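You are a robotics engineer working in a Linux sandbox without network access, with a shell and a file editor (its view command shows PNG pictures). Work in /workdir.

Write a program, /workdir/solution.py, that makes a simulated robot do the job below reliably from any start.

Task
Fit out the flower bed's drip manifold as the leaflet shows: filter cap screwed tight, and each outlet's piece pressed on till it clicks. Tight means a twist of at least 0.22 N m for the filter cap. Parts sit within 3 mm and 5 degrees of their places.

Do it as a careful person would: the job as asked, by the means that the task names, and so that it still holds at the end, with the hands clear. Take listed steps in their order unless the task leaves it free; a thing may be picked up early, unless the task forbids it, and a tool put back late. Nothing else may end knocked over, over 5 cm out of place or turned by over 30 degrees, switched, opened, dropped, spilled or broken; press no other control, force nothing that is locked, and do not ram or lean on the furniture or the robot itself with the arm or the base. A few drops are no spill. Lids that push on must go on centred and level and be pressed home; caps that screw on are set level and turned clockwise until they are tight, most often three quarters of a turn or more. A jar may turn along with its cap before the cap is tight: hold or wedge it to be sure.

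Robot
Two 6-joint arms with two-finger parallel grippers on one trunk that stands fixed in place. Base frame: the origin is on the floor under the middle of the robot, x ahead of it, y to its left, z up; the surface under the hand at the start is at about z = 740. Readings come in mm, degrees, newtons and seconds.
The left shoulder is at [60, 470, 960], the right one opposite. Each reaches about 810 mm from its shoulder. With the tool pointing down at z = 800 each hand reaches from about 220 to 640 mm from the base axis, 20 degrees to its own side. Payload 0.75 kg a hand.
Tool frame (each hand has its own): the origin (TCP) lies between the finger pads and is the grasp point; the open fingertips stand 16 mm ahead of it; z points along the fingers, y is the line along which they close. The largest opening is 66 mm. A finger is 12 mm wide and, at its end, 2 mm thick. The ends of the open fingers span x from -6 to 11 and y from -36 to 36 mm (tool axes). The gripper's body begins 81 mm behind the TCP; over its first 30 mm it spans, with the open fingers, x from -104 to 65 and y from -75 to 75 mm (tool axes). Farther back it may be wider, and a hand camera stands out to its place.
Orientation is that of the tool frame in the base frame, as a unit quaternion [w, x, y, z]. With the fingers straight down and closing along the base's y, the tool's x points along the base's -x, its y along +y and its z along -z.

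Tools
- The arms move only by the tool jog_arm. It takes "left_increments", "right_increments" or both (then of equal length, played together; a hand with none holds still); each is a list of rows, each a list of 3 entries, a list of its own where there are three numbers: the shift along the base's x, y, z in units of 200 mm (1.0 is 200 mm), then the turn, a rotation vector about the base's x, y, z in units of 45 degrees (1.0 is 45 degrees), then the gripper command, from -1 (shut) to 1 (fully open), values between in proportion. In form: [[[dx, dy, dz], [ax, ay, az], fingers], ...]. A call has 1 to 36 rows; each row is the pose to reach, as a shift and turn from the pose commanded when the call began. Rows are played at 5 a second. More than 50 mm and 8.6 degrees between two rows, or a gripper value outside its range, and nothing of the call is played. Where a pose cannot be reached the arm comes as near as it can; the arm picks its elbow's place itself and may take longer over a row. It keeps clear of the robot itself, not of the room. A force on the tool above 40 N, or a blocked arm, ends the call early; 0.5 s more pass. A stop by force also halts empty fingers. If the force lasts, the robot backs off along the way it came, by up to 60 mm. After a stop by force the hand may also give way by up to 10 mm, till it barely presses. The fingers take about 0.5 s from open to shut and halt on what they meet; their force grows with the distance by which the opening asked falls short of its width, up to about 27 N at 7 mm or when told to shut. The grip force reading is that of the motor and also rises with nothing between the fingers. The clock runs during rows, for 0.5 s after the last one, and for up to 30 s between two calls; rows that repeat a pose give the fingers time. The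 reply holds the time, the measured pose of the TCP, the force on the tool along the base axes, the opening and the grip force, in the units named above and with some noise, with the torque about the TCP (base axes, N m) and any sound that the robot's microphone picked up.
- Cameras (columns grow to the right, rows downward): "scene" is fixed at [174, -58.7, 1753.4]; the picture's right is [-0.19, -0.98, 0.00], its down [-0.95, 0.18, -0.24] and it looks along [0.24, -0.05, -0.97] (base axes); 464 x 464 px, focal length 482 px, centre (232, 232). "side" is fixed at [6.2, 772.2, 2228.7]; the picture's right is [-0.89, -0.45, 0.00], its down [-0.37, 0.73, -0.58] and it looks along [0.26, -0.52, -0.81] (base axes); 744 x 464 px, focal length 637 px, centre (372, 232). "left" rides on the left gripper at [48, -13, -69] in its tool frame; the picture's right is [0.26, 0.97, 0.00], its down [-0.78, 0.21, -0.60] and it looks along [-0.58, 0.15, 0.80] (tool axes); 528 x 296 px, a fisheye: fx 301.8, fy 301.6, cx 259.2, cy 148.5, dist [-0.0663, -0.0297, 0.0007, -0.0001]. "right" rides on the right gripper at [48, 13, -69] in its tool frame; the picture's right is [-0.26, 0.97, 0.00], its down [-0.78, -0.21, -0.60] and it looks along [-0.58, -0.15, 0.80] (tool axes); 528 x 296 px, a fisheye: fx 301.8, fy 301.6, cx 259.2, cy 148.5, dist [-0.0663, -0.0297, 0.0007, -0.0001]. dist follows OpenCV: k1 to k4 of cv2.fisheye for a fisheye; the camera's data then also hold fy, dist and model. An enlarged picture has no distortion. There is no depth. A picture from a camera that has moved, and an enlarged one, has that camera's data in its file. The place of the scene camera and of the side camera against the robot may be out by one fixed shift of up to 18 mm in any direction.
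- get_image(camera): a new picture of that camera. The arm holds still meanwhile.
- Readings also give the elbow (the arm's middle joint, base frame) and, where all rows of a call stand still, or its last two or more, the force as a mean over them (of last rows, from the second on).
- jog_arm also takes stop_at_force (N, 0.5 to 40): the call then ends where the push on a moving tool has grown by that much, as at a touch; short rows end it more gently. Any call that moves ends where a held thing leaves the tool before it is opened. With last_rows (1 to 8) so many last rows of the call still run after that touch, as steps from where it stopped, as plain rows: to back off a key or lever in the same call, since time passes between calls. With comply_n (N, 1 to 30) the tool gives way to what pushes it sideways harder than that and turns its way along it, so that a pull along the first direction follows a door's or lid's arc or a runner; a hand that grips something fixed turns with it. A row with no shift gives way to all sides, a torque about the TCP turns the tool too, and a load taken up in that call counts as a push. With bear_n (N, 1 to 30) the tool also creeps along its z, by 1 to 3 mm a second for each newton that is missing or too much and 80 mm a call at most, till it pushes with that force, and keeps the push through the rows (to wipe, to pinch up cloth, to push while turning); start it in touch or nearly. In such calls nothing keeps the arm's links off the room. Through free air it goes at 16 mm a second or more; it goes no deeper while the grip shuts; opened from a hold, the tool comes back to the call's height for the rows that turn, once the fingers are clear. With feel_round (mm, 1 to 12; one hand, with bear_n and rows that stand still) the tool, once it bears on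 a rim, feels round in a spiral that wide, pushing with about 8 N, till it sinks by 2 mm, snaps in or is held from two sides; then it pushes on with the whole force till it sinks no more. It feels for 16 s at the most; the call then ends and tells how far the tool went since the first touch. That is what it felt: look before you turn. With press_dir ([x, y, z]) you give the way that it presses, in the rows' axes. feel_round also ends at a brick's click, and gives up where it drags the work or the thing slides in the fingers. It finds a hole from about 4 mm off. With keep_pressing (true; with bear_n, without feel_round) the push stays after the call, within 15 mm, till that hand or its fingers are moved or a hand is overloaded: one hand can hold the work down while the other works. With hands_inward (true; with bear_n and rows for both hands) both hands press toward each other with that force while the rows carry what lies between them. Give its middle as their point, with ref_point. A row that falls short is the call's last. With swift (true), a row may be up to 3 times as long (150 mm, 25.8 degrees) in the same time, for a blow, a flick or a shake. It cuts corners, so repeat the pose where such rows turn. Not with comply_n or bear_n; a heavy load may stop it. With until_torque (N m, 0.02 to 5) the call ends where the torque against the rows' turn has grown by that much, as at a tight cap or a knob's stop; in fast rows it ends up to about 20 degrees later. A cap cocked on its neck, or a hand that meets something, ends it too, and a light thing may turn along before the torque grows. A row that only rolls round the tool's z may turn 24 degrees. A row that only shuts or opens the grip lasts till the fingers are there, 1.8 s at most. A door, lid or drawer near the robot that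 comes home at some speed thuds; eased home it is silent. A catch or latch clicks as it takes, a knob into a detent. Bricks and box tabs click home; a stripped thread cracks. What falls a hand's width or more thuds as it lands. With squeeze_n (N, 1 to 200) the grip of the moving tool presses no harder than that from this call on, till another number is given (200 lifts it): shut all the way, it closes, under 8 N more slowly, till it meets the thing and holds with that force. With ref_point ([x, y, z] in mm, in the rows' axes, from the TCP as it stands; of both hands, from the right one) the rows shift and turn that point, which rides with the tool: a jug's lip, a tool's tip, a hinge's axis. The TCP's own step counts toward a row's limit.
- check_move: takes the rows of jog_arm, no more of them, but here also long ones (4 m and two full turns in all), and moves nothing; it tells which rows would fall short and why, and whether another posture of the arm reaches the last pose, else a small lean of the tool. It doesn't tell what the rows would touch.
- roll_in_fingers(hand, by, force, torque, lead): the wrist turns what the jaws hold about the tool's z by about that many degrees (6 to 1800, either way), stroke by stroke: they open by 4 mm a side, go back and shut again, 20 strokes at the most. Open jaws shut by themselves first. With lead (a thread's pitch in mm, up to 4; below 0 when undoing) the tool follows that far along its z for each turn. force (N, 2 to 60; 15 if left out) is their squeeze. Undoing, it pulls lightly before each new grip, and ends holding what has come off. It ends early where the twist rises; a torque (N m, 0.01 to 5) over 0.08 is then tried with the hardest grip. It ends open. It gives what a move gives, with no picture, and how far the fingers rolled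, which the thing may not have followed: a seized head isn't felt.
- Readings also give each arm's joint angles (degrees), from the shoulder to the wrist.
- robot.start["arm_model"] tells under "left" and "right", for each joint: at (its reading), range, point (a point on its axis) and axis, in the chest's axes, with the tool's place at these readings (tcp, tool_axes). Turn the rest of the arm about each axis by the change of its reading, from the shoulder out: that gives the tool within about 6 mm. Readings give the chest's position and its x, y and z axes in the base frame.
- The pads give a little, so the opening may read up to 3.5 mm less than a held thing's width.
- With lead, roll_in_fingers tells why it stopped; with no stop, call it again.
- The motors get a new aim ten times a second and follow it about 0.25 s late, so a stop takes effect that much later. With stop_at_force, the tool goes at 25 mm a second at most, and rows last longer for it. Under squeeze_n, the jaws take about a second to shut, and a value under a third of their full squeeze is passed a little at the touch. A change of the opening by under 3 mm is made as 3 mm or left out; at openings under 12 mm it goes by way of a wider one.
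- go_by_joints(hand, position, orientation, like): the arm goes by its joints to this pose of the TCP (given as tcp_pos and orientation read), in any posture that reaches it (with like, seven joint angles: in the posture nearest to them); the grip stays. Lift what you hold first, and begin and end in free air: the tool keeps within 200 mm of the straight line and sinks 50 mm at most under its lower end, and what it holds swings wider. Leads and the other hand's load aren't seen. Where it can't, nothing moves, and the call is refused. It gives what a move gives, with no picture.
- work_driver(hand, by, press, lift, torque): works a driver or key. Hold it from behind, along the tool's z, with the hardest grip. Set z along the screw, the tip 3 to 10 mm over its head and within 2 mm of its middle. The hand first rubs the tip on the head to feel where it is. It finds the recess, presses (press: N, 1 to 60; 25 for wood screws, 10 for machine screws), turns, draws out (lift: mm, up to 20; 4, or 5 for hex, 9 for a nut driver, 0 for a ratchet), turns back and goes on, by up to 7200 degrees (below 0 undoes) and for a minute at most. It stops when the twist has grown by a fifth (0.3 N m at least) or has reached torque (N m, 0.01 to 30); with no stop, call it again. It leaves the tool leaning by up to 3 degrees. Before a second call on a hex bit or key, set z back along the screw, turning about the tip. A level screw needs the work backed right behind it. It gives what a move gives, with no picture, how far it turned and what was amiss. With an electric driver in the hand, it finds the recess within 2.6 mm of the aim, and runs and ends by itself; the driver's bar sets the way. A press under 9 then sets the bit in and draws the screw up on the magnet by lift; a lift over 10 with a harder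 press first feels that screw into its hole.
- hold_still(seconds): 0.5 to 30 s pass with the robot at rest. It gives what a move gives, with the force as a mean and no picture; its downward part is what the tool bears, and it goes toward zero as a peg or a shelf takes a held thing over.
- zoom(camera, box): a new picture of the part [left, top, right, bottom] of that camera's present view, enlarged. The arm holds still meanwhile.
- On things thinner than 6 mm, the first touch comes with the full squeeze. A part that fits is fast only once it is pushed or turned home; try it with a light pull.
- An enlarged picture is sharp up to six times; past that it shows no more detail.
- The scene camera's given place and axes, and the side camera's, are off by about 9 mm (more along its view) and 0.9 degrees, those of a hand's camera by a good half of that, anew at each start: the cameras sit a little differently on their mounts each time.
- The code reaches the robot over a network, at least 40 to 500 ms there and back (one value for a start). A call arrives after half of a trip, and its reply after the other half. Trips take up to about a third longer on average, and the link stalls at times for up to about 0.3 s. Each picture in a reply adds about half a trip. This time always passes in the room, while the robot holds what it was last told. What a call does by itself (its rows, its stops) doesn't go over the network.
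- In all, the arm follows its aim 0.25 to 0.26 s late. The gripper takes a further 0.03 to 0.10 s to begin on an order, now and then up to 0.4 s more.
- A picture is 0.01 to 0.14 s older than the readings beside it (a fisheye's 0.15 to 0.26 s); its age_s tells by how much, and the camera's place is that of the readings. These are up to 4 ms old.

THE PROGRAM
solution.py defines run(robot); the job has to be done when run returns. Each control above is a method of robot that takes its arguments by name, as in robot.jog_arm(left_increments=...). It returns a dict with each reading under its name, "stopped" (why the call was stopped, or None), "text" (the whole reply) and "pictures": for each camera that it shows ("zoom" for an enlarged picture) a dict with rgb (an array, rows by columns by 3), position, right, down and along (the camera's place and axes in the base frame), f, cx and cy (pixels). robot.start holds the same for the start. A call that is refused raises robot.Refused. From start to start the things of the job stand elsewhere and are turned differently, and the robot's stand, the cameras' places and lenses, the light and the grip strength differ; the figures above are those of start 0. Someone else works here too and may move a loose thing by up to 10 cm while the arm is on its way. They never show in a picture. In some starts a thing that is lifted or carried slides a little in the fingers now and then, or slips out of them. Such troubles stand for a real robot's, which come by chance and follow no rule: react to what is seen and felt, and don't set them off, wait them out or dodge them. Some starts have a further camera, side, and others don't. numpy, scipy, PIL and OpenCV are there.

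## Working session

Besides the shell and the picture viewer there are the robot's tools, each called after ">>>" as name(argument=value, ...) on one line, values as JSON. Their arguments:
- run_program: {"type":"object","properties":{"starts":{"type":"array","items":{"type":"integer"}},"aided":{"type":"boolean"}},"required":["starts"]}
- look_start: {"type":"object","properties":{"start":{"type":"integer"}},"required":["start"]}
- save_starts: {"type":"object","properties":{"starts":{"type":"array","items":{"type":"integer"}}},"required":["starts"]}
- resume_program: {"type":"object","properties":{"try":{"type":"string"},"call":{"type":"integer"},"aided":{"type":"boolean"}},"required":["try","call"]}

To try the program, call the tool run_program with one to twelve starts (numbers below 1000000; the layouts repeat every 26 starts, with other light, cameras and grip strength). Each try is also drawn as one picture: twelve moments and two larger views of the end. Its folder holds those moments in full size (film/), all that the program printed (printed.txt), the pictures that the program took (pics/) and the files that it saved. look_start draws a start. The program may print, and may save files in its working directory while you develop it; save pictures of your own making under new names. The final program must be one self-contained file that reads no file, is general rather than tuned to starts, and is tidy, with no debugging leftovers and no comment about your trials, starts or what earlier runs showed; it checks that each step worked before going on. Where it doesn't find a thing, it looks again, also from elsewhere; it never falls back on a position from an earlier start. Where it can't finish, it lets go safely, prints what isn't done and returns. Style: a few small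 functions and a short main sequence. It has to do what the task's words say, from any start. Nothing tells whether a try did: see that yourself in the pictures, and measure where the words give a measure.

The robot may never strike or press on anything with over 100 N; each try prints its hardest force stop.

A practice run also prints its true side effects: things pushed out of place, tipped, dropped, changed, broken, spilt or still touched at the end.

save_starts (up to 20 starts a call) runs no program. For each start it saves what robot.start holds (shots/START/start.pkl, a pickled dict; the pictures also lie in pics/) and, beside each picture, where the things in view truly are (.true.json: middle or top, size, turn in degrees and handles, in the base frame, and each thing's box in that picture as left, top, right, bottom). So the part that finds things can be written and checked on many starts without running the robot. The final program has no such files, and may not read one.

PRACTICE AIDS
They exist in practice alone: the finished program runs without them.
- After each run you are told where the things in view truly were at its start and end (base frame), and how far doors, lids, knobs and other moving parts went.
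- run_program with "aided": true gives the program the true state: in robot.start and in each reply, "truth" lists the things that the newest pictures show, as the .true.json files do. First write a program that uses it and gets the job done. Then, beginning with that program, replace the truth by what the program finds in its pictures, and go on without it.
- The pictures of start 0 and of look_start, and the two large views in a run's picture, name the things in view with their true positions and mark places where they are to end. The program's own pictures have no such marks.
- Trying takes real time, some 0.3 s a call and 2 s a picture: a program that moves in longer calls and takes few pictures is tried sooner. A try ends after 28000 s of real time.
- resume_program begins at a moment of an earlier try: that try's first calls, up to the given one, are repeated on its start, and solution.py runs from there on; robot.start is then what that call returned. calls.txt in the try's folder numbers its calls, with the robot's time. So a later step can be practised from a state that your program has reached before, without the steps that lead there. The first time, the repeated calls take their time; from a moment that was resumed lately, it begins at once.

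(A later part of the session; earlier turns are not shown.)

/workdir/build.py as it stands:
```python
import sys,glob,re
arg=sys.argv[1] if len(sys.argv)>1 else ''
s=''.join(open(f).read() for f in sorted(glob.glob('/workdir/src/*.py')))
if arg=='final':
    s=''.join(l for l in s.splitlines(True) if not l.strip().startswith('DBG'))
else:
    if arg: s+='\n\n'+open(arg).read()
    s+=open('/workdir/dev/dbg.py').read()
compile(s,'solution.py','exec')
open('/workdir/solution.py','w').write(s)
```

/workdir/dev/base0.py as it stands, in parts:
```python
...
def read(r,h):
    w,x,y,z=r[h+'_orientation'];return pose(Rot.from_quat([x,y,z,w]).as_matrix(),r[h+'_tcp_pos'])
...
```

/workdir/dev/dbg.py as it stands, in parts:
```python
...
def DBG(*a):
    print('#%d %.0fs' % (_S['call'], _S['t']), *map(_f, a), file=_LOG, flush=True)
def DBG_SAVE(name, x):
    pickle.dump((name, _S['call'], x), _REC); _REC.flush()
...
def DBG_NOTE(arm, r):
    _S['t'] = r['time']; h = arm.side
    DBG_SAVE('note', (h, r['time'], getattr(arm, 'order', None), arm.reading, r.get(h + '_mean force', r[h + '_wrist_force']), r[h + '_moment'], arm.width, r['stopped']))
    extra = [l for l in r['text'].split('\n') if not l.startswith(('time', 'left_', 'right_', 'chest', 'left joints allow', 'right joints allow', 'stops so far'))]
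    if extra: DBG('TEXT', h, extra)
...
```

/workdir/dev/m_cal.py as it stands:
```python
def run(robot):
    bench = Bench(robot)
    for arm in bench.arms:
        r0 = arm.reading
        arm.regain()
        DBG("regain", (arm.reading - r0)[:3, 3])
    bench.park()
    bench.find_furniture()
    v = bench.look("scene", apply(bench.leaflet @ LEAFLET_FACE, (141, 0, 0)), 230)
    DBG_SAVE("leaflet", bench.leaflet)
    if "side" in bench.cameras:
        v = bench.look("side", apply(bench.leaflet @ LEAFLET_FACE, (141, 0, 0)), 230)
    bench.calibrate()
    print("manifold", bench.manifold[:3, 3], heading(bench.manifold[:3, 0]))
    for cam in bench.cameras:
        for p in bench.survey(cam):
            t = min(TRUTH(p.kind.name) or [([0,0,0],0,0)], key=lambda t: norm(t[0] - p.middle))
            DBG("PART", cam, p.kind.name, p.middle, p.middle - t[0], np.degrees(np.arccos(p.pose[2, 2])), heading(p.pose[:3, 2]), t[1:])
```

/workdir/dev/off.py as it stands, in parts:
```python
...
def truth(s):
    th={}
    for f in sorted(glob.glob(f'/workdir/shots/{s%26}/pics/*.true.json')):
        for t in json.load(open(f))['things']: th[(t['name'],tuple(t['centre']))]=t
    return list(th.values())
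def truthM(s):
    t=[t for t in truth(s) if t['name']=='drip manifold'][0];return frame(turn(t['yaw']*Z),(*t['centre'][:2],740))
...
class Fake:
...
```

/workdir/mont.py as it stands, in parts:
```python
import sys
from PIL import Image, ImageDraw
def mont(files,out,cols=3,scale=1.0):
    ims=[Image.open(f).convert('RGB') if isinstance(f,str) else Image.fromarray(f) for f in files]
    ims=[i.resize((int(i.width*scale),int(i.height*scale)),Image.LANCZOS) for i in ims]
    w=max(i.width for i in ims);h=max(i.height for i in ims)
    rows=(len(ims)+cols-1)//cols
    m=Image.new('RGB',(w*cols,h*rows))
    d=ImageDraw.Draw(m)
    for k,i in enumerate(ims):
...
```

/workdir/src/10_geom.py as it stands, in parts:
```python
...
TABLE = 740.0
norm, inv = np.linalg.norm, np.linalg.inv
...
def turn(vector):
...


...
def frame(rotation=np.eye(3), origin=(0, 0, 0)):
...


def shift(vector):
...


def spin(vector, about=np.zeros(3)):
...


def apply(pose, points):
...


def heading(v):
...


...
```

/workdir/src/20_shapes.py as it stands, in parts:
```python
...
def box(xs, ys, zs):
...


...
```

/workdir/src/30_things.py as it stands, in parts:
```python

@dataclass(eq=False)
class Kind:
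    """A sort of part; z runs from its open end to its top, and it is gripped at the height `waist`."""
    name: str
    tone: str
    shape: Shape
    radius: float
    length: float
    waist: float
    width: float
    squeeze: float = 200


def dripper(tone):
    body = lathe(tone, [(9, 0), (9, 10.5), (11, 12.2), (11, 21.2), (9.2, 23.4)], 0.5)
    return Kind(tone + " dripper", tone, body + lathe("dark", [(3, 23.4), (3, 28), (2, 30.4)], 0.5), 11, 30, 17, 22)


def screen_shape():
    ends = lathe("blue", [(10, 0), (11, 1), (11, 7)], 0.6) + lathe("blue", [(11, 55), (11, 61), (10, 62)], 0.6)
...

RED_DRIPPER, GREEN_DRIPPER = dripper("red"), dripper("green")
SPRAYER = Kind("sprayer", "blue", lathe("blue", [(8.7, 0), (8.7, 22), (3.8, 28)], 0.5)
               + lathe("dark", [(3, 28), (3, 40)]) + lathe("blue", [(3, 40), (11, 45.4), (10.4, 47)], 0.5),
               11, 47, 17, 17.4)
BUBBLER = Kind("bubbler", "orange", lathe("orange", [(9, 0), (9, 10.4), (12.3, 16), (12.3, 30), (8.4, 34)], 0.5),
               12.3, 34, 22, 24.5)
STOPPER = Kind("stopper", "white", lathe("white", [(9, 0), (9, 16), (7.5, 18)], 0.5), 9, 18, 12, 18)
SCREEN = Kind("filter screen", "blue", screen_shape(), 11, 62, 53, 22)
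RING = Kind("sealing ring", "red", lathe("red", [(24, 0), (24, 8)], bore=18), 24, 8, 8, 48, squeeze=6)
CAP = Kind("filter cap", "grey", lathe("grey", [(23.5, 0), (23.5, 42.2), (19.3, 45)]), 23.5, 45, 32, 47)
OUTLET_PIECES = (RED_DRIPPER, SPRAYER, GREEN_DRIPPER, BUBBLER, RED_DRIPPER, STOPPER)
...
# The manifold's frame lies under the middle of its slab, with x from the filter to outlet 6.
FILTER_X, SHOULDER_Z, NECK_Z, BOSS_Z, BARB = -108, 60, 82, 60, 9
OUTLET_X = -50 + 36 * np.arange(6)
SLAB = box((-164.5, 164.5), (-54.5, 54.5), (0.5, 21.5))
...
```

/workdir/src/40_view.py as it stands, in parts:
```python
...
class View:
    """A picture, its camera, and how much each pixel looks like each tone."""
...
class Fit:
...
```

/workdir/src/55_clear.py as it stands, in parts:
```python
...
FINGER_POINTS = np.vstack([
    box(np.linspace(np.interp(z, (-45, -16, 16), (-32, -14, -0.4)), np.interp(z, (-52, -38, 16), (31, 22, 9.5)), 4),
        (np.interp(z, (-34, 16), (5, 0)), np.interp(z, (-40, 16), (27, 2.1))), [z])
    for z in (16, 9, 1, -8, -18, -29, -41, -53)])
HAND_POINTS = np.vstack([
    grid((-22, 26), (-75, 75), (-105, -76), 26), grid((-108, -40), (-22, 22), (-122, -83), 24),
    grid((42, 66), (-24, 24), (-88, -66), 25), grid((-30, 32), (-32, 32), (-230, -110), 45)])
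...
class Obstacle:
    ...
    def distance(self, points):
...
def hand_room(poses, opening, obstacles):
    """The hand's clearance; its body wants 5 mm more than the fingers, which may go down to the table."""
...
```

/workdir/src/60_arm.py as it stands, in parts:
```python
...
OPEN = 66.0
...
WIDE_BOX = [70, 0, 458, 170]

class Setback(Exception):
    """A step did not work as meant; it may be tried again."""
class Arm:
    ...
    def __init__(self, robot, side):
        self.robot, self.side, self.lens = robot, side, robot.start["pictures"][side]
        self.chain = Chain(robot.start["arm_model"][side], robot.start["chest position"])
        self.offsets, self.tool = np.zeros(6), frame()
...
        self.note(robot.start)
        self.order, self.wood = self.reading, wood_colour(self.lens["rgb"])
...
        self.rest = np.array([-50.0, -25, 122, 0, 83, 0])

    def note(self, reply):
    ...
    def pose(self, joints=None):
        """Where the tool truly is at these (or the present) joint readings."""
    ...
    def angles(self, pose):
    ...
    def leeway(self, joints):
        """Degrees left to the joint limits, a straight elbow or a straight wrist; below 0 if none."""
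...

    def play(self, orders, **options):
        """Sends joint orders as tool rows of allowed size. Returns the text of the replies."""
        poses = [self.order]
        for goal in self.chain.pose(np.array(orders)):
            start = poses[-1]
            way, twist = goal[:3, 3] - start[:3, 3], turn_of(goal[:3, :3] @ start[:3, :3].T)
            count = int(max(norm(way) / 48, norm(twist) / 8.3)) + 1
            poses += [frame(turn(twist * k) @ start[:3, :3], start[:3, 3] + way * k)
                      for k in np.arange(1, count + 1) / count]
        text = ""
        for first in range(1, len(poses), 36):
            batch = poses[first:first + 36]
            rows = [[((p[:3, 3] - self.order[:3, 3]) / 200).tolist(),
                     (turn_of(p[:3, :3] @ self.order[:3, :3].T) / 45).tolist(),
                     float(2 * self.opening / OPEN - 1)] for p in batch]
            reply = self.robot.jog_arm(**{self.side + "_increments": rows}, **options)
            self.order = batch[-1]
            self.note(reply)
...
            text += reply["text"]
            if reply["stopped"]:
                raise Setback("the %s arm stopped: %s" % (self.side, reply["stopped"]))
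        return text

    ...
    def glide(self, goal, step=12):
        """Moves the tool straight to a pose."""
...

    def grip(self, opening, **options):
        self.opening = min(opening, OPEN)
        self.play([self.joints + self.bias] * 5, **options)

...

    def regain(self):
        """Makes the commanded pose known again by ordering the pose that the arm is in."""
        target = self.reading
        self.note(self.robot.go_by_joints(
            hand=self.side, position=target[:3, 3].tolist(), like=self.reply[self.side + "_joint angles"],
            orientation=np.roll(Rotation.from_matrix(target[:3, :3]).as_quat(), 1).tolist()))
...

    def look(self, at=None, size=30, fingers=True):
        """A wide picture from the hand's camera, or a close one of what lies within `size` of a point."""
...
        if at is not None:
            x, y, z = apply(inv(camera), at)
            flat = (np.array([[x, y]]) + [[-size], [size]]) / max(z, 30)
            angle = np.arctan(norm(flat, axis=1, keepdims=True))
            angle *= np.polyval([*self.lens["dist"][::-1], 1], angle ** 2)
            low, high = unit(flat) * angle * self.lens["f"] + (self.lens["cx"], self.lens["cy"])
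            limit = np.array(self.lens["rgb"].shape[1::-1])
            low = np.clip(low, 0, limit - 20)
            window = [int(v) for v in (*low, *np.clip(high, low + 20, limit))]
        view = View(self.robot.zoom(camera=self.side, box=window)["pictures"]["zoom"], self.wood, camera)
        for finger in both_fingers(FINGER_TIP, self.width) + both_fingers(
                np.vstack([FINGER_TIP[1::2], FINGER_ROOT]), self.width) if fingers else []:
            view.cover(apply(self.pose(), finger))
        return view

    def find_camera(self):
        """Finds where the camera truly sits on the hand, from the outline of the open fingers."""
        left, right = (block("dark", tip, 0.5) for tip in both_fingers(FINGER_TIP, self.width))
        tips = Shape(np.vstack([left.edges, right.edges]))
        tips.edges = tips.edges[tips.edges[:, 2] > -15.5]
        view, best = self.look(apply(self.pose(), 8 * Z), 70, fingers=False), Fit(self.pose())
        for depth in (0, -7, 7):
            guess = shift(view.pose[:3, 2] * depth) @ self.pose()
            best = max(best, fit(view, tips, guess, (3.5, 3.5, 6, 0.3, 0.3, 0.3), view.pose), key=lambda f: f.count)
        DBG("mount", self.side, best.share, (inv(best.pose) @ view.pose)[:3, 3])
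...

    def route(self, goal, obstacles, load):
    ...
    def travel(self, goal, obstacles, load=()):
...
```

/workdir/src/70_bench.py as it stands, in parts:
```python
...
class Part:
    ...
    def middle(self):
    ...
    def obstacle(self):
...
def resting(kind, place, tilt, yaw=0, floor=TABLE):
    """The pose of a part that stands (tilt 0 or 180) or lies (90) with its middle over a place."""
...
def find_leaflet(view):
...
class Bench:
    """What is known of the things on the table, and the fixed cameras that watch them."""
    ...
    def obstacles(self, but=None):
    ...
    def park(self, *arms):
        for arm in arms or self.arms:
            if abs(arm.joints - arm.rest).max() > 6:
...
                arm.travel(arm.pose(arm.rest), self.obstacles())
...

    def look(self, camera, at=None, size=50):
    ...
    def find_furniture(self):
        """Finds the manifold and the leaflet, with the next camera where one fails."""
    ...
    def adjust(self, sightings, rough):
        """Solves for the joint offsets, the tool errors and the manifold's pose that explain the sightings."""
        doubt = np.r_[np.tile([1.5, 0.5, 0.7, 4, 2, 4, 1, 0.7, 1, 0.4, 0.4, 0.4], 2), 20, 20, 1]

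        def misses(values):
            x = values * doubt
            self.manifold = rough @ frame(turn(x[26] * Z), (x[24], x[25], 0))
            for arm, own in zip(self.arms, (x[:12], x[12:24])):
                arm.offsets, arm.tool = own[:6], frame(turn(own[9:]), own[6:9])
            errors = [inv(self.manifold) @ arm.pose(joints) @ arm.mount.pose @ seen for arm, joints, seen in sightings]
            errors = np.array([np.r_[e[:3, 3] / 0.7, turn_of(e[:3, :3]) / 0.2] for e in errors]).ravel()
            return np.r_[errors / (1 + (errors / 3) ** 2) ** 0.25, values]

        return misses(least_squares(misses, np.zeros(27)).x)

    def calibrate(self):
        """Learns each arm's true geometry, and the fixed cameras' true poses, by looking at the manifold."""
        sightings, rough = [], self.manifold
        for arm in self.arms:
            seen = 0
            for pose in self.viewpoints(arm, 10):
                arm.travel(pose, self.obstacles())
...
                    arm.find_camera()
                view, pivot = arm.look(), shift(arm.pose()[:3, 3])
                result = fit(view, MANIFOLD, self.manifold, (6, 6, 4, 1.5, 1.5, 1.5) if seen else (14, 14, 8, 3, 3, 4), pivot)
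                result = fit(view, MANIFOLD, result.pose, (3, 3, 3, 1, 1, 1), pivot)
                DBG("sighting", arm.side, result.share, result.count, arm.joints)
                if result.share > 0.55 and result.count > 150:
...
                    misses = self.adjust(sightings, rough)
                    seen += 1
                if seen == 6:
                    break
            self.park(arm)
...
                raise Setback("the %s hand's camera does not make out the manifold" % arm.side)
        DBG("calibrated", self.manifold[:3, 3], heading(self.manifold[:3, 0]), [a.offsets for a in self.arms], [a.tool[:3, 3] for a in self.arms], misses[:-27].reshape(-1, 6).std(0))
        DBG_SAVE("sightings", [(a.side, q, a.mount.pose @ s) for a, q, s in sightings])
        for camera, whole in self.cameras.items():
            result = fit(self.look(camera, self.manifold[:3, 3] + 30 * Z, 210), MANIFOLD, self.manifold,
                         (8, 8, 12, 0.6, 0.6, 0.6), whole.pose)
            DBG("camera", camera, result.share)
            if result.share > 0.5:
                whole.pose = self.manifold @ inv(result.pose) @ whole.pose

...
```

```bash
cd /workdir
python3 - <<'E'
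import pickle
s=pickle.load(open('/workdir/shots/0/start.pkl','rb'))
print(s['arm_model']['left']['range'], s.keys())
E
python3 - <<'E'
s=open('/workdir/src/60_arm.py').read()
s=s.replace('''FRICTION = np.array([0.2, 1.0, 0.35, 0.35, 0.25, 0.3])
''','''FRICTION = np.array([0.2, 0.9, 0.45, 0.3, 0.25, 0.25])
SAG = np.array([0, 1.0, 0.5, 0, 0, 0])
STIFFNESS = np.array([3.5, 3.5, 3.5, 1.75, 1.75, 1.75])
''')
s=s.replace("self.bias, self.band, self.opening = np.zeros(6), FRICTION.copy(), OPEN","self.bias, self.band, self.opening = -SAG, FRICTION, OPEN")
s=s.replace("self.mount = inv(self.reading) @ View(self.lens, self.wood).pose","self.mount = Fit(inv(self.reading) @ View(self.lens, self.wood).pose)")
s=s.replace("""        low = np.maximum(self.chain.limits[0], [-100, -55, 24, -180, 6, -180])
        return np.nan_to_num(np.minimum(joints - low, self.chain.limits[1] - joints), nan=-99).min(-1)
""","""        low = np.maximum(self.chain.limits[0], [-100, -55, 24, -135, 10, -180])
        high = np.minimum(self.chain.limits[1], [180, 180, 180, 135, 180, 180])
        return np.nan_to_num(np.minimum(joints - low, high - joints), nan=-99).min(-1)
""")
s=s.replace("""            self.order = batch[-1]
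            self.note(reply)
""","""            self.order = batch[-1]
            self.note(reply)
            self.order = self.reading if reply["stopped"] else batch[-1]
""")
s=s.replace("        self.order, self.bias = target, np.zeros(6)\n","        self.order = target\n")
s=s.replace("camera, window = self.pose() @ self.mount, WIDE_BOX","camera, window = self.pose() @ self.mount.pose, WIDE_BOX")
s=s.replace("""        if best.share > 0.6:
            self.mount = inv(best.pose) @ view.pose
        return best.share > 0.6
""","""        if best.share > max(self.mount.share, 0.5):
            self.mount = Fit(inv(best.pose) @ view.pose, best.share)
""")
s=s.replace('''    def grip(self, opening, **options):
        self.opening = min(opening, OPEN)
        self.play([self.joints + self.bias] * 5, **options)
''','''    def grip(self, opening, **options):
        self.opening = min(opening, OPEN)
        self.play([self.joints + self.bias] * 5, **options)

    def lean(self, joints, force):
        """How far beyond these angles the joints must be ordered to push straight down with a force."""
        heights = self.pose(joints + 0.01 * np.eye(7, 6))[:, 2] @ np.r_[PAD, 1]
        torques = force * (heights[6] - heights[:6]) / np.radians(10)
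        return torques / STIFFNESS
''')
s=s.replace("WIDE_BOX = [70, 0, 458, 170]","PAD = np.array([2.5, 0, 11])\nWIDE_BOX = [70, 0, 458, 170]")
open('/workdir/src/60_arm.py','w').write(s)

s=open('/workdir/src/70_bench.py').read()
s=s.replace("""                arm.travel(arm.pose(arm.rest), self.obstacles())
""","""                learned = arm.bias, arm.band
                arm.travel(arm.pose(arm.rest), self.obstacles())
                arm.bias, arm.band = learned
""")
s=s.replace("np.tile([0.5, 0.4, 0.6, 2, 1.5, 4, 1, 0.7, 1, 0.4, 0.4, 0.4], 2), 20, 20, 1]","np.tile([1.5, 0.5, 0.7, 4, 2, 4, 1, 0.7, 1, 0.4, 0.4, 0.4], 2), 20, 20, 1]")
s=s.replace("arm.pose(joints) @ seen for","arm.pose(joints) @ arm.mount.pose @ seen for")
s=s.replace("seen, mounted = 0, False","seen = 0")
s=s.replace("""                mounted = mounted or arm.find_camera()
""","""                if arm.mount.share < 0.9:
                    arm.find_camera()
""")
s=s.replace("if mounted and result.share","if result.share").replace("sightings.append((arm, arm.joints, inv(arm.pose()) @ result.pose))","sightings.append((arm, arm.joints, inv(view.pose) @ result.pose))")
s=s.replace("if seen < 3:","if seen < 3 or not arm.mount.share:")
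s=s.replace('[(a.side, q, s) for a, q, s in sightings]','[(a.side, q, a.mount.pose @ s) for a, q, s in sightings]')
open('/workdir/src/70_bench.py','w').write(s)
s=open('/workdir/dev/dbg.py').read()
s=s.replace("'right joints allow'))","'right joints allow', 'stops so far'))")
open('/workdir/dev/dbg.py','w').write(s)
E
python3 build.py dev/m_cal.py
```

```text
[[-175.0, 175.0], [-104.0, 70.0], [0.0, 0.0], [2.0, 178.0], [-175.0, 175.0], [-105.0, 126.0], [-175.0, 175.0]] dict_keys(['stopped', 'text', 'time', 'left_tcp_pos', 'left_orientation', 'left_wrist_force', 'left_moment', 'left_width', 'left_gripper_force', 'left_joint angles', 'left_elbow', 'right_tcp_pos', 'right_orientation', 'right_wrist_force', 'right_moment', 'right_width', 'right_gripper_force', 'right_joint angles', 'right_elbow', 'chest position', 'chest axes', 'pictures', 'arm_model'])
```

```bash
cd /workdir && python3 - <<'E'
s=open('src/30_things.py').read()
a=s.index('@dataclass(eq=False)'); b=s.index('def dripper')
s=s[:a]+'''@dataclass(eq=False)
class Kind:
    """A sort of part. Its z runs from the open end to the top, and it is gripped at the height `waist`,
    where it is `width` wide. `slants` are the fingers' angles to its axis, the best first. Fitted, its
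    open end is `seat` above the table, and it first meets the manifold `entry` above that."""
    name: str
    tone: str
    shape: Shape
    radius: float
    length: float
    waist: float
    width: float
    slants: tuple = (60, 70, 52, 80)
    seat: float = 60
    entry: float = 9
    squeeze: float = 200


'''+s[b:]
s=s.replace('''0.5), 9, 18, 12, 18)''','''0.5), 9, 18, 12, 18, UPRIGHT)''')
s=s.replace('''screen_shape(), 11, 62, 53, 22)''','''screen_shape(), 11, 62, 53, 22, UPRIGHT, seat=42, entry=40)''')
s=s.replace('''24, 8, 8, 48, squeeze=6)''','''24, 8, 7.5, 48,
            (0, 15, 30, 42), seat=60, entry=44, squeeze=6)''')
s=s.replace('''23.5, 45, 32, 47)''','''23.5, 45, 28, 47,
           UPRIGHT, seat=68, entry=36)''')
s=s.replace('''RED_DRIPPER, GREEN_DRIPPER = dripper''','''UPRIGHT = (0, 15, 30, 42, 52, 60)
RED_DRIPPER, GREEN_DRIPPER = dripper''')
s=s.replace("FILTER_X, SHOULDER_Z, NECK_Z, BOSS_Z, BARB = -108, 60, 82, 60, 9\n","FILTER_X = -108\n")
open('src/30_things.py','w').write(s)
E
cat > src/80_plan.py <<'E'


# ---------------------------------------------------------------- choosing grasps
LOOK_HEIGHT = 40


@dataclass
class Plan:
    """Which arm takes a part, at what tool pose and opening, and where it lays it down if it cannot fit it."""
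    merit: float
    arm: Arm = None
    pick: np.ndarray = None
    opening: float = OPEN
    stopover: np.ndarray = None


def all_round(pose, step=10):
    return np.array([spin(angle * Z, pose[:3, 3]) @ pose for angle in range(0, 360, step)])


def stands(pose):
    return abs(pose[2, 2]) > 0.7


def merit(arm, poses, opening, obstacles, rise=LOOK_HEIGHT):
    """How well each tool pose suits, 1 at best; below 0 if it or the way down to it is out of reach or blocked."""
    leeway = np.minimum(arm.leeway(arm.angles(poses)), arm.leeway(arm.angles(shift(rise * Z) @ poses)))
    score = np.tanh((leeway - 2) / 16)
    if (score > 0).any():
        clear = hand_room(poses[score > 0], min(opening, OPEN), obstacles)
        score[score > 0] *= np.tanh((clear - 1) / 6)
    return score


def off_table(pose):
    """The tool pose, raised if need be so that the fingertips stay clear of the table."""
    lowest = apply(pose, box((-6, 11), [0], [16]))[:, 2].min()
    return shift(max(TABLE + 1.5 - lowest, 0) * Z) @ pose


def seat_choice(arm, kind, hold, seat, obstacles):
    """The best tool pose that has the part, held like this, on its seat, and that pose's merit."""
    poses = all_round(seat, 5) @ inv(hold)
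    scores = merit(arm, poses, kind.width + 8, obstacles, kind.entry + 12)
    scores = ndimage.minimum_filter1d(scores, 9 if kind is CAP else 3, mode="wrap")
    return scores.max(), poses[scores.argmax()]


def fitting_holds(bench, kind, seat, obstacles):
    """Each arm and hold (the part's pose in the tool's frame) with which the part can be fitted, and how well."""
    holds = []
    for arm, slant in product(bench.arms, kind.slants):
        hold = frame(turn((slant - 180) * Y), PAD) @ shift(-kind.waist * Z)
        score = seat_choice(arm, kind, hold, seat, obstacles)[0] * (1 - abs(slant - kind.slants[0]) / 110)
        holds += [(score, arm, hold)] * bool(score > 0)
    return holds


def direct_plan(part, holds, obstacles):
    """The best way to take the part as it lies and fit it."""
    poses = [part.pose] + [part.pose @ spin(180 * X, Z * SCREEN.length / 2)] * (part.kind is SCREEN)
    poses = all_round(part.pose) if stands(part.pose) else np.array(poses)
    plans = [Plan(0)]
    for (score, arm, hold), spare in product(holds, (24, 12)):
        picks = np.array([off_table(pose) for pose in poses @ inv(hold)])
        scores = score * (0.8 + spare / 120) * merit(arm, picks, part.kind.width + spare, obstacles)
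        plans.append(Plan(scores.max(), arm, picks[scores.argmax()], part.kind.width + spare))
    return max(plans, key=lambda plan: plan.merit)


def any_grasps(bench, part, obstacles):
    """Every way to lift the part at all, each with the hold that it gives."""
    kind, grasps = part.kind, []
    for yaw, tilt in product(range(0, 360, 15), (0, 20, -20, 35, -35, 45, -45, 52)):
        rotation = turn((heading(part.pose[:3, 2]) + yaw) * Z) @ turn((180 - tilt) * Y)
        pick = off_table(frame(rotation, part.middle - rotation @ PAD))
        skew = abs(rotation[:, 1] @ part.pose[:3, 2])
        across = np.sqrt(max(1 - skew ** 2, 0))
        opening = kind.length * skew + 2 * kind.radius * across + 16
        pose = part.pose
        if pose[2, 2] < -0.7:
            pose = resting(kind, part.middle, 180, heading(-rotation[:, 2]), part.middle[2] - kind.length / 2)
        if opening < OPEN + 3:
            grasps.append(((1 - 0.4 * skew - 0.6 * skew * across) * (1 - abs(tilt) / 150), pick, opening, inv(pick) @ pose))
    return [(Plan(score * merit(arm, pick[None], opening, obstacles)[0], arm, pick, opening), hold)
            for arm in bench.arms for score, pick, opening, hold in grasps]


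def stopover_plan(bench, part, holds, obstacles):
    """The best way to lay the part where an arm can then take it and fit it."""
    kind, tilt = part.kind, 0 if part.pose[2, 2] > 0.7 else 90
    spots = [spot for spot in box(range(270, 640, 45), range(-450, 451, 45), [TABLE + 10])
             if min(obstacle.distance(spot) for obstacle in obstacles) > 55]
    poses = np.array([resting(kind, spot, tilt, yaw) for spot in spots for yaw in range(0, 360, 30)])
    onward = np.max([score * merit(arm, poses @ inv(hold), kind.width + 24, obstacles) for score, arm, hold in holds], 0)
    onward = onward.reshape(-1, 12)
    onward = ndimage.uniform_filter1d(onward, 3, mode="wrap") if tilt else np.repeat(onward.max(1), 12)
    onward = onward.ravel() * (1 - norm(poses[:, :3, 3] - part.middle, axis=1) / 2000)
    good = np.argsort(-onward)[:300]
    plans = [Plan(0)]
    for plan, hold in sorted(any_grasps(bench, part, obstacles), key=lambda grasp: -grasp[0].merit):
        if plan.merit * onward.max() <= 1.1 * max(p.merit for p in plans):
            break
        stops = poses[good] @ inv(hold)
        scores = plan.merit * np.maximum(onward[good], 0) * merit(plan.arm, stops, plan.opening, obstacles)
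        plans.append(Plan(scores.max(), plan.arm, plan.pick, plan.opening, stops[scores.argmax()]))
    return max(plans, key=lambda plan: plan.merit)


def choose_plan(bench, part, seat):
    obstacles = bench.obstacles(but=part)
    holds = fitting_holds(bench, part.kind, seat, obstacles)
    if not holds:
        raise Setback("no arm reaches the seat")
    plan = direct_plan(part, holds, obstacles)
    if plan.merit < 0.4:
        other = stopover_plan(bench, part, holds, obstacles)
        plan = other if 0.5 * other.merit > plan.merit else plan
    if plan.merit <= 0:
        raise Setback("no arm can take the " + part.kind.name)
    return plan
E
cat >> dev/off.py <<'E'
def true_bench(s):
    b=Bench(Fake(s));b.manifold=truthM(s)
    f=find_leaflet(b.cameras['scene']);b.leaflet=frame(turn(heading(f.pose[:3,0])*Z),(*f.pose[:2,3],TABLE))
    order={'filter screen':[SCREEN],'sealing ring':[RING],'filter cap':[CAP],'dripper':[RED_DRIPPER,GREEN_DRIPPER,RED_DRIPPER],'sprayer':[SPRAYER],'bubbler':[BUBBLER],'stopper':[STOPPER]}
    for t in truth(s):
        if order.get(t['name']):
            k=order[t['name']].pop(0)
            b.loose.append(Part(k,resting(k,t['centre'],90 if t['tilt']>45 else 0,t['yaw']+(-102 if k is SPRAYER else 180))))
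    return b
STEPS_=[(SCREEN,FILTER_X),(RING,FILTER_X),(CAP,FILTER_X),*zip(OUTLET_PIECES,OUTLET_X)]
E
cat > /tmp/p.py <<'E'
exec(open('/workdir/dev/off.py').read())
for s in range(26):
    b=true_bench(s);out=[];t0=time.time()
    for kind,x in STEPS_:
        ps=[p for p in b.loose if p.kind is kind]
        if not ps: out.append('?');continue
        p=ps[0];seat=b.manifold@shift((x,0,kind.seat));txt=''
        for k in range(3):
            try: pl=choose_plan(b,p,seat)
            except Setback as e: txt+='FAIL '+str(e);break
            hold=inv(pl.pick)@p.pose
            if pl.stopover is None: txt+='%s%d:%.2f'%(pl.arm.side[0],round(np.degrees(np.arccos(np.clip(-hold[2,2],-1,1)))),pl.merit);break
            txt+='[%s t%d sk%.1f %.2f]'%(pl.arm.side[0],round(np.degrees(np.arccos(np.clip(-pl.pick[2,2],-1,1)))),abs(hold[1,2]),pl.merit);p.pose=pl.stopover@hold
        out.append(txt);b.loose.remove(p);b.fitted.append(Part(kind,shift((x,0,kind.seat))))
    print(s,' '.join(out),'%.0fs'%(time.time()-t0),flush=True)
E
python3 /tmp/p.py
```

```text
0 l15:0.47 l15:0.32 l30:0.50 [r t35 sk1.0 0.15]r60:0.62 [r t20 sk0.0 0.32]r60:0.50 r80:0.24 r60:0.69 r80:0.43 r0:0.55 4s
1 l0:0.65 l0:0.48 l0:0.88 r60:0.32 r60:0.33 r52:0.40 r60:0.49 r52:0.47 r30:0.26 4s
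2 l0:0.77 l0:0.42 l0:0.91 r52:0.19 r60:0.17 [l t35 sk1.0 0.09]l60:0.40 l60:0.18 r60:0.12 l15:0.34 7s
3 l0:0.77 l0:0.47 l15:0.62 [r t0 sk0.0 0.44]r60:0.53 r60:0.39 [r t0 sk0.0 0.41]r60:0.62 l52:0.17 r60:0.66 r0:0.57 5s
4 l0:0.61 l15:0.40 l15:0.73 r60:0.28 r60:0.38 r60:0.34 [r t20 sk0.0 0.44]r60:0.68 [r t35 sk0.3 0.15]r60:0.67 FAIL no arm can take the stopper 7s
5 l0:0.71 l0:0.47 l0:0.90 FAIL no arm can take the red dripper [r t35 sk1.0 0.03]l60:0.50 [r t0 sk0.0 0.27]r52:0.33 r52:0.58 r60:0.41 r30:0.36 6s
6 [l t0 sk0.0 0.24]r30:0.31 [l t20 sk0.0 0.11]r30:0.22 [l t0 sk0.0 0.32]r30:0.43 [r t0 sk0.0 0.38]r52:0.47 r60:0.28 [r t0 sk0.0 0.38]r52:0.46 r52:0.52 [r t20 sk0.0 0.23]r52:0.43 r42:0.20 10s
7 r30:0.35 [l t20 sk0.0 0.22]r0:0.51 [l t20 sk0.0 0.59]r0:0.92 r60:0.59 [r t20 sk0.0 0.45]r60:0.59 r52:0.34 r60:0.57 [r t20 sk0.0 0.25]r52:0.43 r30:0.28 8s
8 [l t20 sk0.0 0.33]r15:0.50 [l t0 sk0.0 0.25]r15:0.31 [l t35 sk0.0 0.29]r15:0.68 [r t20 sk0.0 0.27]r52:0.68 [r t35 sk0.0 0.21]r60:0.60 r60:0.65 r60:0.83 r60:0.41 r30:0.23 8s
9 l15:0.56 l15:0.38 l15:0.75 r52:0.32 r70:0.34 [r t0 sk0.0 0.32]r60:0.42 r60:0.42 [r t0 sk0.0 0.63]r60:0.72 r15:0.54 6s
10 l30:0.38 l30:0.27 l30:0.60 r52:0.28 r52:0.30 [r t0 sk0.0 0.39]r52:0.47 r60:0.41 r60:0.72 r15:0.50 5s
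11 l0:0.55 l15:0.39 l15:0.77 r60:0.30 r60:0.45 [l t20 sk0.0 0.21]r60:0.41 [r t0 sk0.0 0.48]r52:0.68 [r t20 sk0.0 0.56]r60:0.74 r0:0.55 5s
12 l42:0.20 l42:0.14 l42:0.16 [r t0 sk0.0 0.51]r60:0.61 [r t0 sk0.0 0.45]r60:0.55 [r t45 sk1.0 0.04]r60:0.53 r60:0.48 [r t0 sk0.0 0.45]r52:0.53 r15:0.42 8s
13 l0:0.74 l0:0.52 l0:0.88 [r t35 sk0.0 0.18]l60:0.64 [r t0 sk0.0 0.38]l60:0.38 [l t35 sk0.0 0.01]l52:0.53 l60:0.46 [r t45 sk0.5 0.03]l52:0.38 r42:0.17 7s
14 l0:0.69 l15:0.38 l15:0.75 r60:0.66 r80:0.36 [r t0 sk0.0 0.22]r60:0.42 r60:0.30 r70:0.11 r30:0.05 7s
15 l30:0.34 l15:0.33 l30:0.38 r60:0.68 [r t20 sk1.0 0.15]r60:0.50 r60:0.24 r52:0.13 FAIL no arm reaches the seat FAIL no arm reaches the seat 6s
16 l15:0.52 l0:0.42 l0:0.77 [r t20 sk0.0 0.26]r52:0.50 r60:0.53 [l t0 sk0.0 0.27]r60:0.26 [r t0 sk0.0 0.62]r52:0.69 r60:0.72 FAIL no arm can take the stopper 5s
17 r15:0.43 [l t0 sk0.0 0.23]r15:0.31 r15:0.66 r60:0.61 r80:0.17 [r t0 sk0.0 0.23]l60:0.25 [r t0 sk0.0 0.38]l60:0.38 [r t20 sk0.0 0.20]l60:0.66 [r t0 sk0.0 0.39]l15:0.50 10s
18 l30:0.36 l0:0.50 l15:0.66 r60:0.33 [r t0 sk0.0 0.26]l60:0.31 [r t0 sk0.0 0.14]l60:0.14 [r t20 sk1.0 0.04]l60:0.13 FAIL no arm reaches the seat [r t0 sk0.0 0.03]l30:0.04 11s
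19 l15:0.56 l15:0.33 l15:0.68 [r t20 sk0.0 0.40]r60:0.66 r60:0.37 r60:0.20 r60:0.03 FAIL no arm reaches the seat FAIL no arm reaches the seat 6s
20 l15:0.56 l30:0.25 l15:0.73 r60:0.52 [r t0 sk0.0 0.39]r60:0.56 r60:0.41 r60:0.61 r52:0.42 r15:0.47 3s
21 [l t20 sk0.0 0.38]r0:0.77 [l t0 sk0.0 0.34]r0:0.46 [l t0 sk0.0 0.60]r0:0.85 r60:0.62 r52:0.45 FAIL no arm can take the green dripper r52:0.19 [r t0 sk0.0 0.25]l60:0.31 r30:0.12 9s
22 l0:0.72 l0:0.46 l15:0.72 r80:0.28 r70:0.32 [r t20 sk0.0 0.13]r60:0.24 r60:0.12 FAIL no arm reaches the seat FAIL no arm reaches the seat 7s
23 l0:0.75 l0:0.48 l0:0.87 [r t0 sk0.0 0.40]l60:0.39 [r t0 sk0.0 0.26]l60:0.31 [r t0 sk0.0 0.24]r52:0.30 r60:0.26 r52:0.29 r30:0.42 9s
24 l0:0.70 l30:0.25 l15:0.76 [r t35 sk0.0 0.28]r60:0.66 r52:0.46 r80:0.19 [r t20 sk0.0 0.12]r60:0.26 r70:0.03 FAIL no arm can take the stopper 7s
25 l30:0.36 l30:0.28 FAIL no arm can take the filter cap [r t35 sk1.0 0.08]r60:0.49 r70:0.30 r60:0.27 r60:0.75 [r t0 sk0.0 0.55]r60:0.71 r15:0.50 7s
```

```bash
cd /workdir && cat > /tmp/p2.py <<'E'
exec(open('/workdir/dev/off.py').read())
def state(s,n):
    b=true_bench(s)
    for kind,x in STEPS_[:n]:
        p=[p for p in b.loose if p.kind is kind][0];b.loose.remove(p);b.fitted.append(Part(kind,shift((x,0,kind.seat))))
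    kind,x=STEPS_[n];p=[p for p in b.loose if p.kind is kind][0]
    return b,p,b.manifold@shift((x,0,kind.seat))
for s,n in ((15,7),(15,8),(18,7),(19,7),(19,8),(22,7),(22,8),(24,8),(14,8)):
    b,p,seat=state(s,n);ob=b.obstacles(p)
    print('seat',s,n,seat[:3,3],'yaw',heading(seat[:3,0]).round(),'leaflet',b.leaflet[:2,3],heading(b.leaflet[:3,0]).round(),'d',ob[10].distance(seat[:3,3]).round())
    for arm in b.arms:
        d=norm((seat[:3,3]-arm.chain.shoulder)[:2])
        if d>770: continue
        o=[]
        for slant in (20,30,42,52,60,70,80,-30,-42,-52):
            hold=frame(turn((slant-180)*Y),PAD)@shift(-p.kind.waist*Z);P=all_round(seat,5)@inv(hold)
            l=arm.leeway(arm.angles(P));c=hand_room(P,p.kind.width+8,ob)
            o.append('%d:%.0f/%.0f'%(slant,l.max(),l[c>2].max() if (c>2).any() else -999))
        print('   ',arm.side,d.round(),*o)
for s,n in ((4,8),(5,3),(5,4),(16,8),(21,5),(25,2),(13,5),(13,7),(12,5)):
    b,p,seat=state(s,n);ob=b.obstacles(p)
    print('pick',s,p.kind.name,p.middle,'axis',heading(p.pose[:3,2]).round(),[(norm((p.middle-a.chain.shoulder)[:2]).round().item(),heading(p.middle-a.chain.shoulder).round().item()) for a in b.arms],'near',sorted([(round(float(o.distance(p.middle))),i) for i,o in enumerate(ob)])[:3])
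    G=any_grasps(b,p,ob);L=np.array([g.arm.leeway(g.arm.angles(g.pick)) for g,h in G]);i=L.argmax();print('    leeway',L.max(),hand_room(G[i][0].pick[None],G[i][0].opening,ob),max(g.merit for g,h in G))
E
python3 /tmp/p2.py
```

```text
seat 15 7 [560. -37. 800.] yaw 0.0 leaflet [ 715.14 -117.75] 1.0 d 159.0
    left 712.0 20:-99/-99 30:-99/-99 42:11/-99 52:12/-99 60:13/-99 70:12/-99 80:7/-7 -30:-11/-99 -42:12/-99 -52:13/-99
    right 662.0 20:8/6 30:18/11 42:20/-99 52:20/1 60:20/1 70:18/3 80:12/3 -30:18/12 -42:20/-99 -52:20/-99
seat 15 8 [596. -37. 800.] yaw 0.0 leaflet [ 715.14 -117.75] 1.0 d 127.0
    left 738.0 20:-99/-99 30:-99/-99 42:1/-99 52:8/-99 60:7/-99 70:7/-99 80:3/-8 -30:-99/-99 -42:2/-99 -52:8/-99
    right 689.0 20:-99/-99 30:9/-99 42:16/-99 52:16/4 60:15/4 70:14/2 80:9/2 -30:9/-99 -42:16/-99 -52:16/4
seat 18 7 [588.99  92.36 800.  ] yaw -1.0 leaflet [741.55  -6.52] 2.0 d 153.0
    left 650.0 20:12/12 30:20/17 42:22/-99 52:21/-3 60:21/-4 70:18/0 80:13/1 -30:20/17 -42:21/-99 -52:21/-99
seat 19 7 [580.99 -15.64 800.  ] yaw -1.0 leaflet [718.78  86.76] -10.0 d 125.0
    left 712.0 20:-99/-99 30:-99/-99 42:11/-99 52:13/-99 60:12/-99 70:12/-99 80:7/-13 -30:-99/-99 -42:12/-99 -52:13/-99
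    right 691.0 20:-99/-99 30:8/-99 42:16/-99 52:16/-99 60:16/-99 70:14/-6 80:9/-3 -30:9/-99 -42:16/-99 -52:16/-99
seat 19 8 [616.98 -16.27 800.  ] yaw -1.0 leaflet [718.78  86.76] -10.0 d 94.0
    left 739.0 20:-99/-99 30:-99/-99 42:-0/-99 52:8/-99 60:7/-99 70:7/-99 80:2/-17 -30:-99/-99 -42:1/-99 -52:8/-99
    right 718.0 20:-99/-99 30:-99/-99 42:9/-99 52:11/-99 60:11/-10 70:10/-8 80:5/-5 -30:-99/-99 -42:9/-99 -52:11/-99
seat 22 7 [545.   9. 800.] yaw 0.0 leaflet [650.68   7.3 ] -8.0 d 115.0
    left 669.0 20:0/-99 30:16/7 42:19/-99 52:19/1 60:19/1 70:17/3 80:12/3 -30:16/8 -42:19/-99 -52:19/-99
    right 682.0 20:-99/-99 30:12/-99 42:18/-99 52:17/-5 60:17/-3 70:15/1 80:10/1 -30:12/-4 -42:18/-99 -52:17/-99
seat 22 8 [581.   9. 800.] yaw 0.0 leaflet [650.68   7.3 ] -8.0 d 83.0
    left 696.0 20:-99/-99 30:6/-99 42:15/-99 52:15/4 60:15/4 70:13/2 80:8/2 -30:7/-99 -42:15/-99 -52:15/4
    right 708.0 20:-99/-99 30:-10/-99 42:12/-99 52:13/-1 60:12/1 70:12/-0 80:6/0 -30:-0/-99 -42:13/-99 -52:12/0
seat 24 8 [557.98   2.73 800.  ] yaw -1.0 leaflet [710.82  20.47] 2.0 d 158.0
    left 683.0 20:-99/-99 30:11/-6 42:17/1 52:16/8 60:16/8 70:15/6 80:10/5 -30:11/-99 -42:17/2 -52:16/8
    right 687.0 20:-99/-99 30:10/-99 42:16/2 52:16/9 60:16/9 70:14/7 80:8/6 -30:10/-99 -42:17/3 -52:16/9
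seat 14 8 [564.51 -39.33 800.  ] yaw -5.0 leaflet [ 624.35 -121.86] 0.0 d 74.0
    left 717.0 20:-99/-99 30:-99/-99 42:10/-99 52:12/-99 60:11/-7 70:10/-7 80:5/-4 -30:-99/-99 -42:10/-99 -52:11/-99
    right 663.0 20:6/5 30:17/8 42:19/11 52:19/15 60:19/14 70:17/12 80:12/10 -30:17/2 -42:19/11 -52:19/15
pick 4 stopper [645. -56. 749.] axis 0.0 [(787.0, -42.0), (717.0, 35.0)] near [(60, 0), (82, 10), (103, 1)]
    leeway 4.6196015556414665 [-13.83] -0.02286211261022338
pick 5 red dripper [581. 131. 751.] axis -46.0 [(622.0, -33.0), (796.0, 49.0)] near [(35, 0), (78, 1), (86, 10)]
    leeway 18.01246434912379 [-12.97] -0.0001430713453981423
pick 5 sprayer [622.   -64.   749.85] axis -63.0 [(775.0, -44.0), (693.0, 36.0)] near [(72, 10), (76, 0), (86, 14)]
    leeway 8.006296805596456 [1.81] 0.10321786951330432
pick 16 stopper [563.  19. 749.] axis 0.0 [(676.0, -42.0), (702.0, 44.0)] near [(38, 0), (63, 10), (81, 1)]
    leeway 11.219076024059579 [-13.45] -0.0020013003501424924
pick 21 green dripper [609. -59. 751.] axis 72.0 [(762.0, -44.0), (686.0, 37.0)] near [(47, 0), (51, 10), (90, 1)]
    leeway 9.694242376916762 [-13.64] -0.0032450519239649142
pick 25 filter cap [641.  -37.  762.5] axis 0.0 [(771.0, -41.0), (725.0, 37.0)] near [(44, 0), (71, 10), (86, 1)]
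    leeway 3.6594611663771275 [-16.11] -0.01278281068098015
pick 13 green dripper [617.  64. 751.] axis 130.0 [(689.0, -36.0), (772.0, 44.0)] near [(49, 0), (57, 12), (62, 10)]
    leeway 9.604089874375347 [-6.41] 0.03305204199437873
pick 13 red dripper [564.  10. 751.] axis -179.0 [(682.0, -42.0), (696.0, 44.0)] near [(41, 0), (65, 1), (92, 9)]
    leeway 10.553669887446503 [-13.59] 0.1339918324294926
pick 12 green dripper [639. -94. 751.] axis -54.0 [(808.0, -44.0), (690.0, 33.0)] near [(77, 0), (111, 1), (119, 10)]
    leeway 9.007026104695232 [-3.75] 0.10467031158002639
```

```bash
cd /workdir && ls runs/004_start5/pics runs/005_start5/pics | grep png | tr '\n' ' '; python3 mont.py v/a.png 7 0.3 $(ls runs/004_start5/pics/*zoom.png runs/005_start5/pics/*zoom.png | head -35)
```

```text
000_left.png 000_right.png 000_scene.png 000_side.png 002_right.png 003_zoom.png 006_right.png 007_zoom.png 009_right.png 010_zoom.png 013_right.png 014_zoom.png 016_right.png 017_zoom.png 019_zoom.png 021_right.png 022_zoom.png 027_left.png 028_zoom.png 030_left.png 031_zoom.png 034_left.png 035_zoom.png 039_left.png 040_zoom.png 041_zoom.png 044_left.png 045_zoom.png 047_scene.png 048_zoom.png 000_left.png 000_right.png 000_scene.png 000_side.png 005_right.png 006_zoom.png 009_right.png 010_zoom.png 012_right.png 013_zoom.png 016_right.png 017_zoom.png 019_left.png 020_zoom.png 023_left.png 024_zoom.png 026_left.png 027_zoom.png 030_left.png 031_zoom.png 032_zoom.png 033_zoom.png 034_zoom.png 035_zoom.png 
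```

View /workdir/v/a.png

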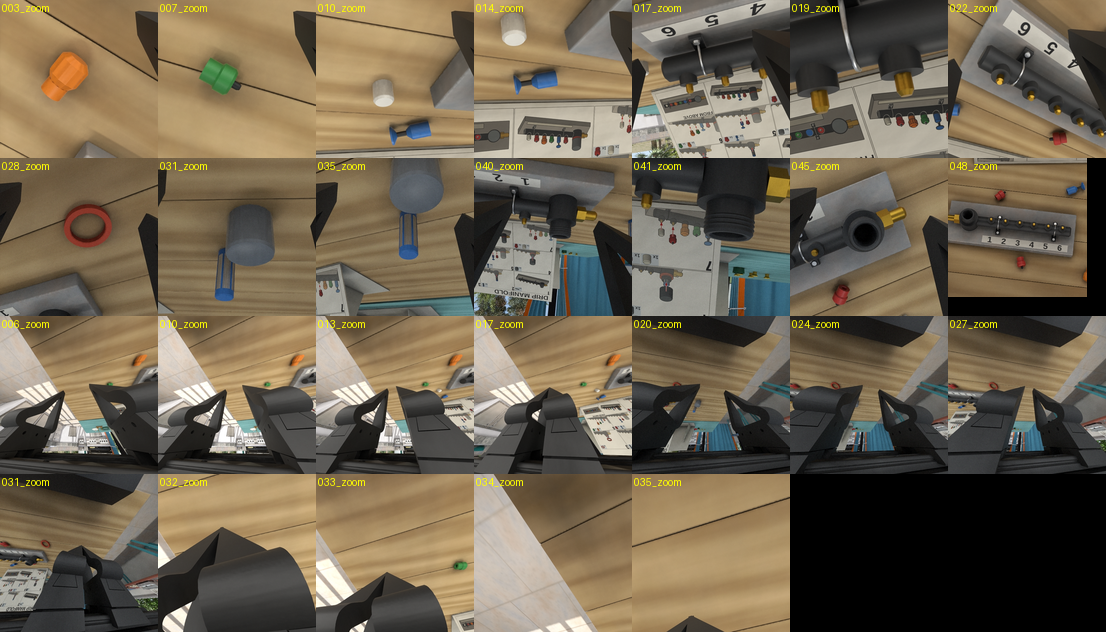

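```bash
cd /workdir && cat > dev/m_h.py <<'E'
def run(robot):
    bench = Bench(robot)
    for arm in bench.arms: arm.regain()
    bench.park(); bench.find_furniture(); bench.calibrate()
    print("manifold", bench.manifold[:3, 3], heading(bench.manifold[:3, 0]))
    arm = bench.arms[0]
    for roll in (0, 90, 170):
        goal = frame(turn(-75 * Z) @ turn(90 * Y) @ turn(roll * Z), (420, 150, 950))
        arm.travel(goal, bench.obstacles())
        if roll == 170: arm.grip(22)
        v = bench.look("scene", apply(arm.pose(), -70 * Z), 130)
        DBG_SAVE("hand", (v.pose, arm.pose()))
    arm.grip(30)
    for tilt in (30, 55, 70, 85, -30, -50, -70):
        top = frame(turn(-75 * Z) @ turn((180 - abs(tilt)) * Y) @ turn((tilt < 0) * 180 * Z), (440, 330, 875))
        arm.travel(shift(50 * Z) @ top, bench.obstacles())
        low = apply(top, np.vstack([HAND_POINTS, FINGER_POINTS]))[:, 2].min() - TABLE
        arm.glide(shift(-(low - 15) * Z) @ top)
        for d in range(-12, 22, 3):
            arm.play([arm.angles(shift(-(low + d) * Z) @ top) + arm.bias + (0, 0.9, 0, 0, 0, 0)] * 2)
        DBG("TOUCH", tilt, "tcp height", arm.pose()[2, 3] - TABLE, "z axis", arm.pose()[2, :3], "model", apply(arm.pose(), HAND_POINTS)[:, 2].min() - TABLE, arm.reply["left_wrist_force"])
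        arm.play([arm.angles(top)])
E
python3 build.py dev/m_h.py
```

```text
(no output)
```

>>> run_program(starts=[0], aided=true)

```text
start 0: the program crashed; ended at 187 s after 79 calls; force stops 1, the hardest at 40 N; side effects: none; picture: runs/010_start0/film.png
truly, at the start (base frame, mm): drip manifold middle [477.0, -85.0, 781.0], turned -91.0 degrees; filter screen middle [520.0, 199.0, 771.0], turned -153.0 degrees; sealing ring middle [356.0, 95.0, 744.0], turned -132.0 degrees; filter cap middle [634.0, 241.0, 762.0], turned 153.0 degrees; dripper middle [590.0, -142.0, 751.0], turned -32.0 degrees; sprayer middle [629.0, -363.0, 750.0], turned 129.0 degrees; dripper middle [432.0, -330.0, 751.0], turned -115.0 degrees; bubbler middle [414.0, -424.0, 752.0], turned 164.0 degrees; dripper middle [544.0, -320.0, 751.0], turned -118.0 degrees; stopper middle [584.0, -429.0, 749.0], turned -140.0 degrees
truly, at the end (base frame, mm): drip manifold middle [477.0, -85.0, 781.0], turned -91.0 degrees; filter screen middle [520.0, 199.0, 771.0], turned -153.0 degrees; sealing ring middle [356.0, 95.0, 744.0], turned -132.0 degrees; filter cap middle [634.0, 241.0, 762.0], turned 153.0 degrees; dripper middle [590.0, -142.0, 751.0], turned -32.0 degrees; sprayer middle [629.0, -363.0, 750.0], turned 129.0 degrees; dripper middle [432.0, -330.0, 751.0], turned -115.0 degrees; bubbler middle [414.0, -424.0, 752.0], turned 164.0 degrees; dripper middle [544.0, -320.0, 751.0], turned -118.0 degrees; stopper middle [584.0, -429.0, 749.0], turned -140.0 degrees
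manifold [474.69 -87.36 740.  ] -91.84357888375425
Traceback (most recent call last):
  File "solution.py", line 1055, in run
    try: _run(_Counted(robot))
         ~~~~^^^^^^^^^^^^^^^^^
  File "solution.py", line 1010, in run
    arm.play([arm.angles(shift(-(low + d) * Z) @ top) + arm.bias + (0, 0.9, 0, 0, 0, 0)] * 2)
    ~~~~~~~~^^^^^^^^^^^^^^^^^^^^^^^^^^^^^^^^^^^^^^^^^^^^^^^^^^^^^^^^^^^^^^^^^^^^^^^^^^^^^^^^^
  File "solution.py", line 524, in play
    raise Setback("the %s arm stopped: %s" % (self.side, reply["stopped"]))
<run_path>.Setback: the left arm stopped: stopped in row 2 (left hand): the force on the tool passed its limit at 40 N (the readings are from after the stop); the commanded pose is now the measured one
```

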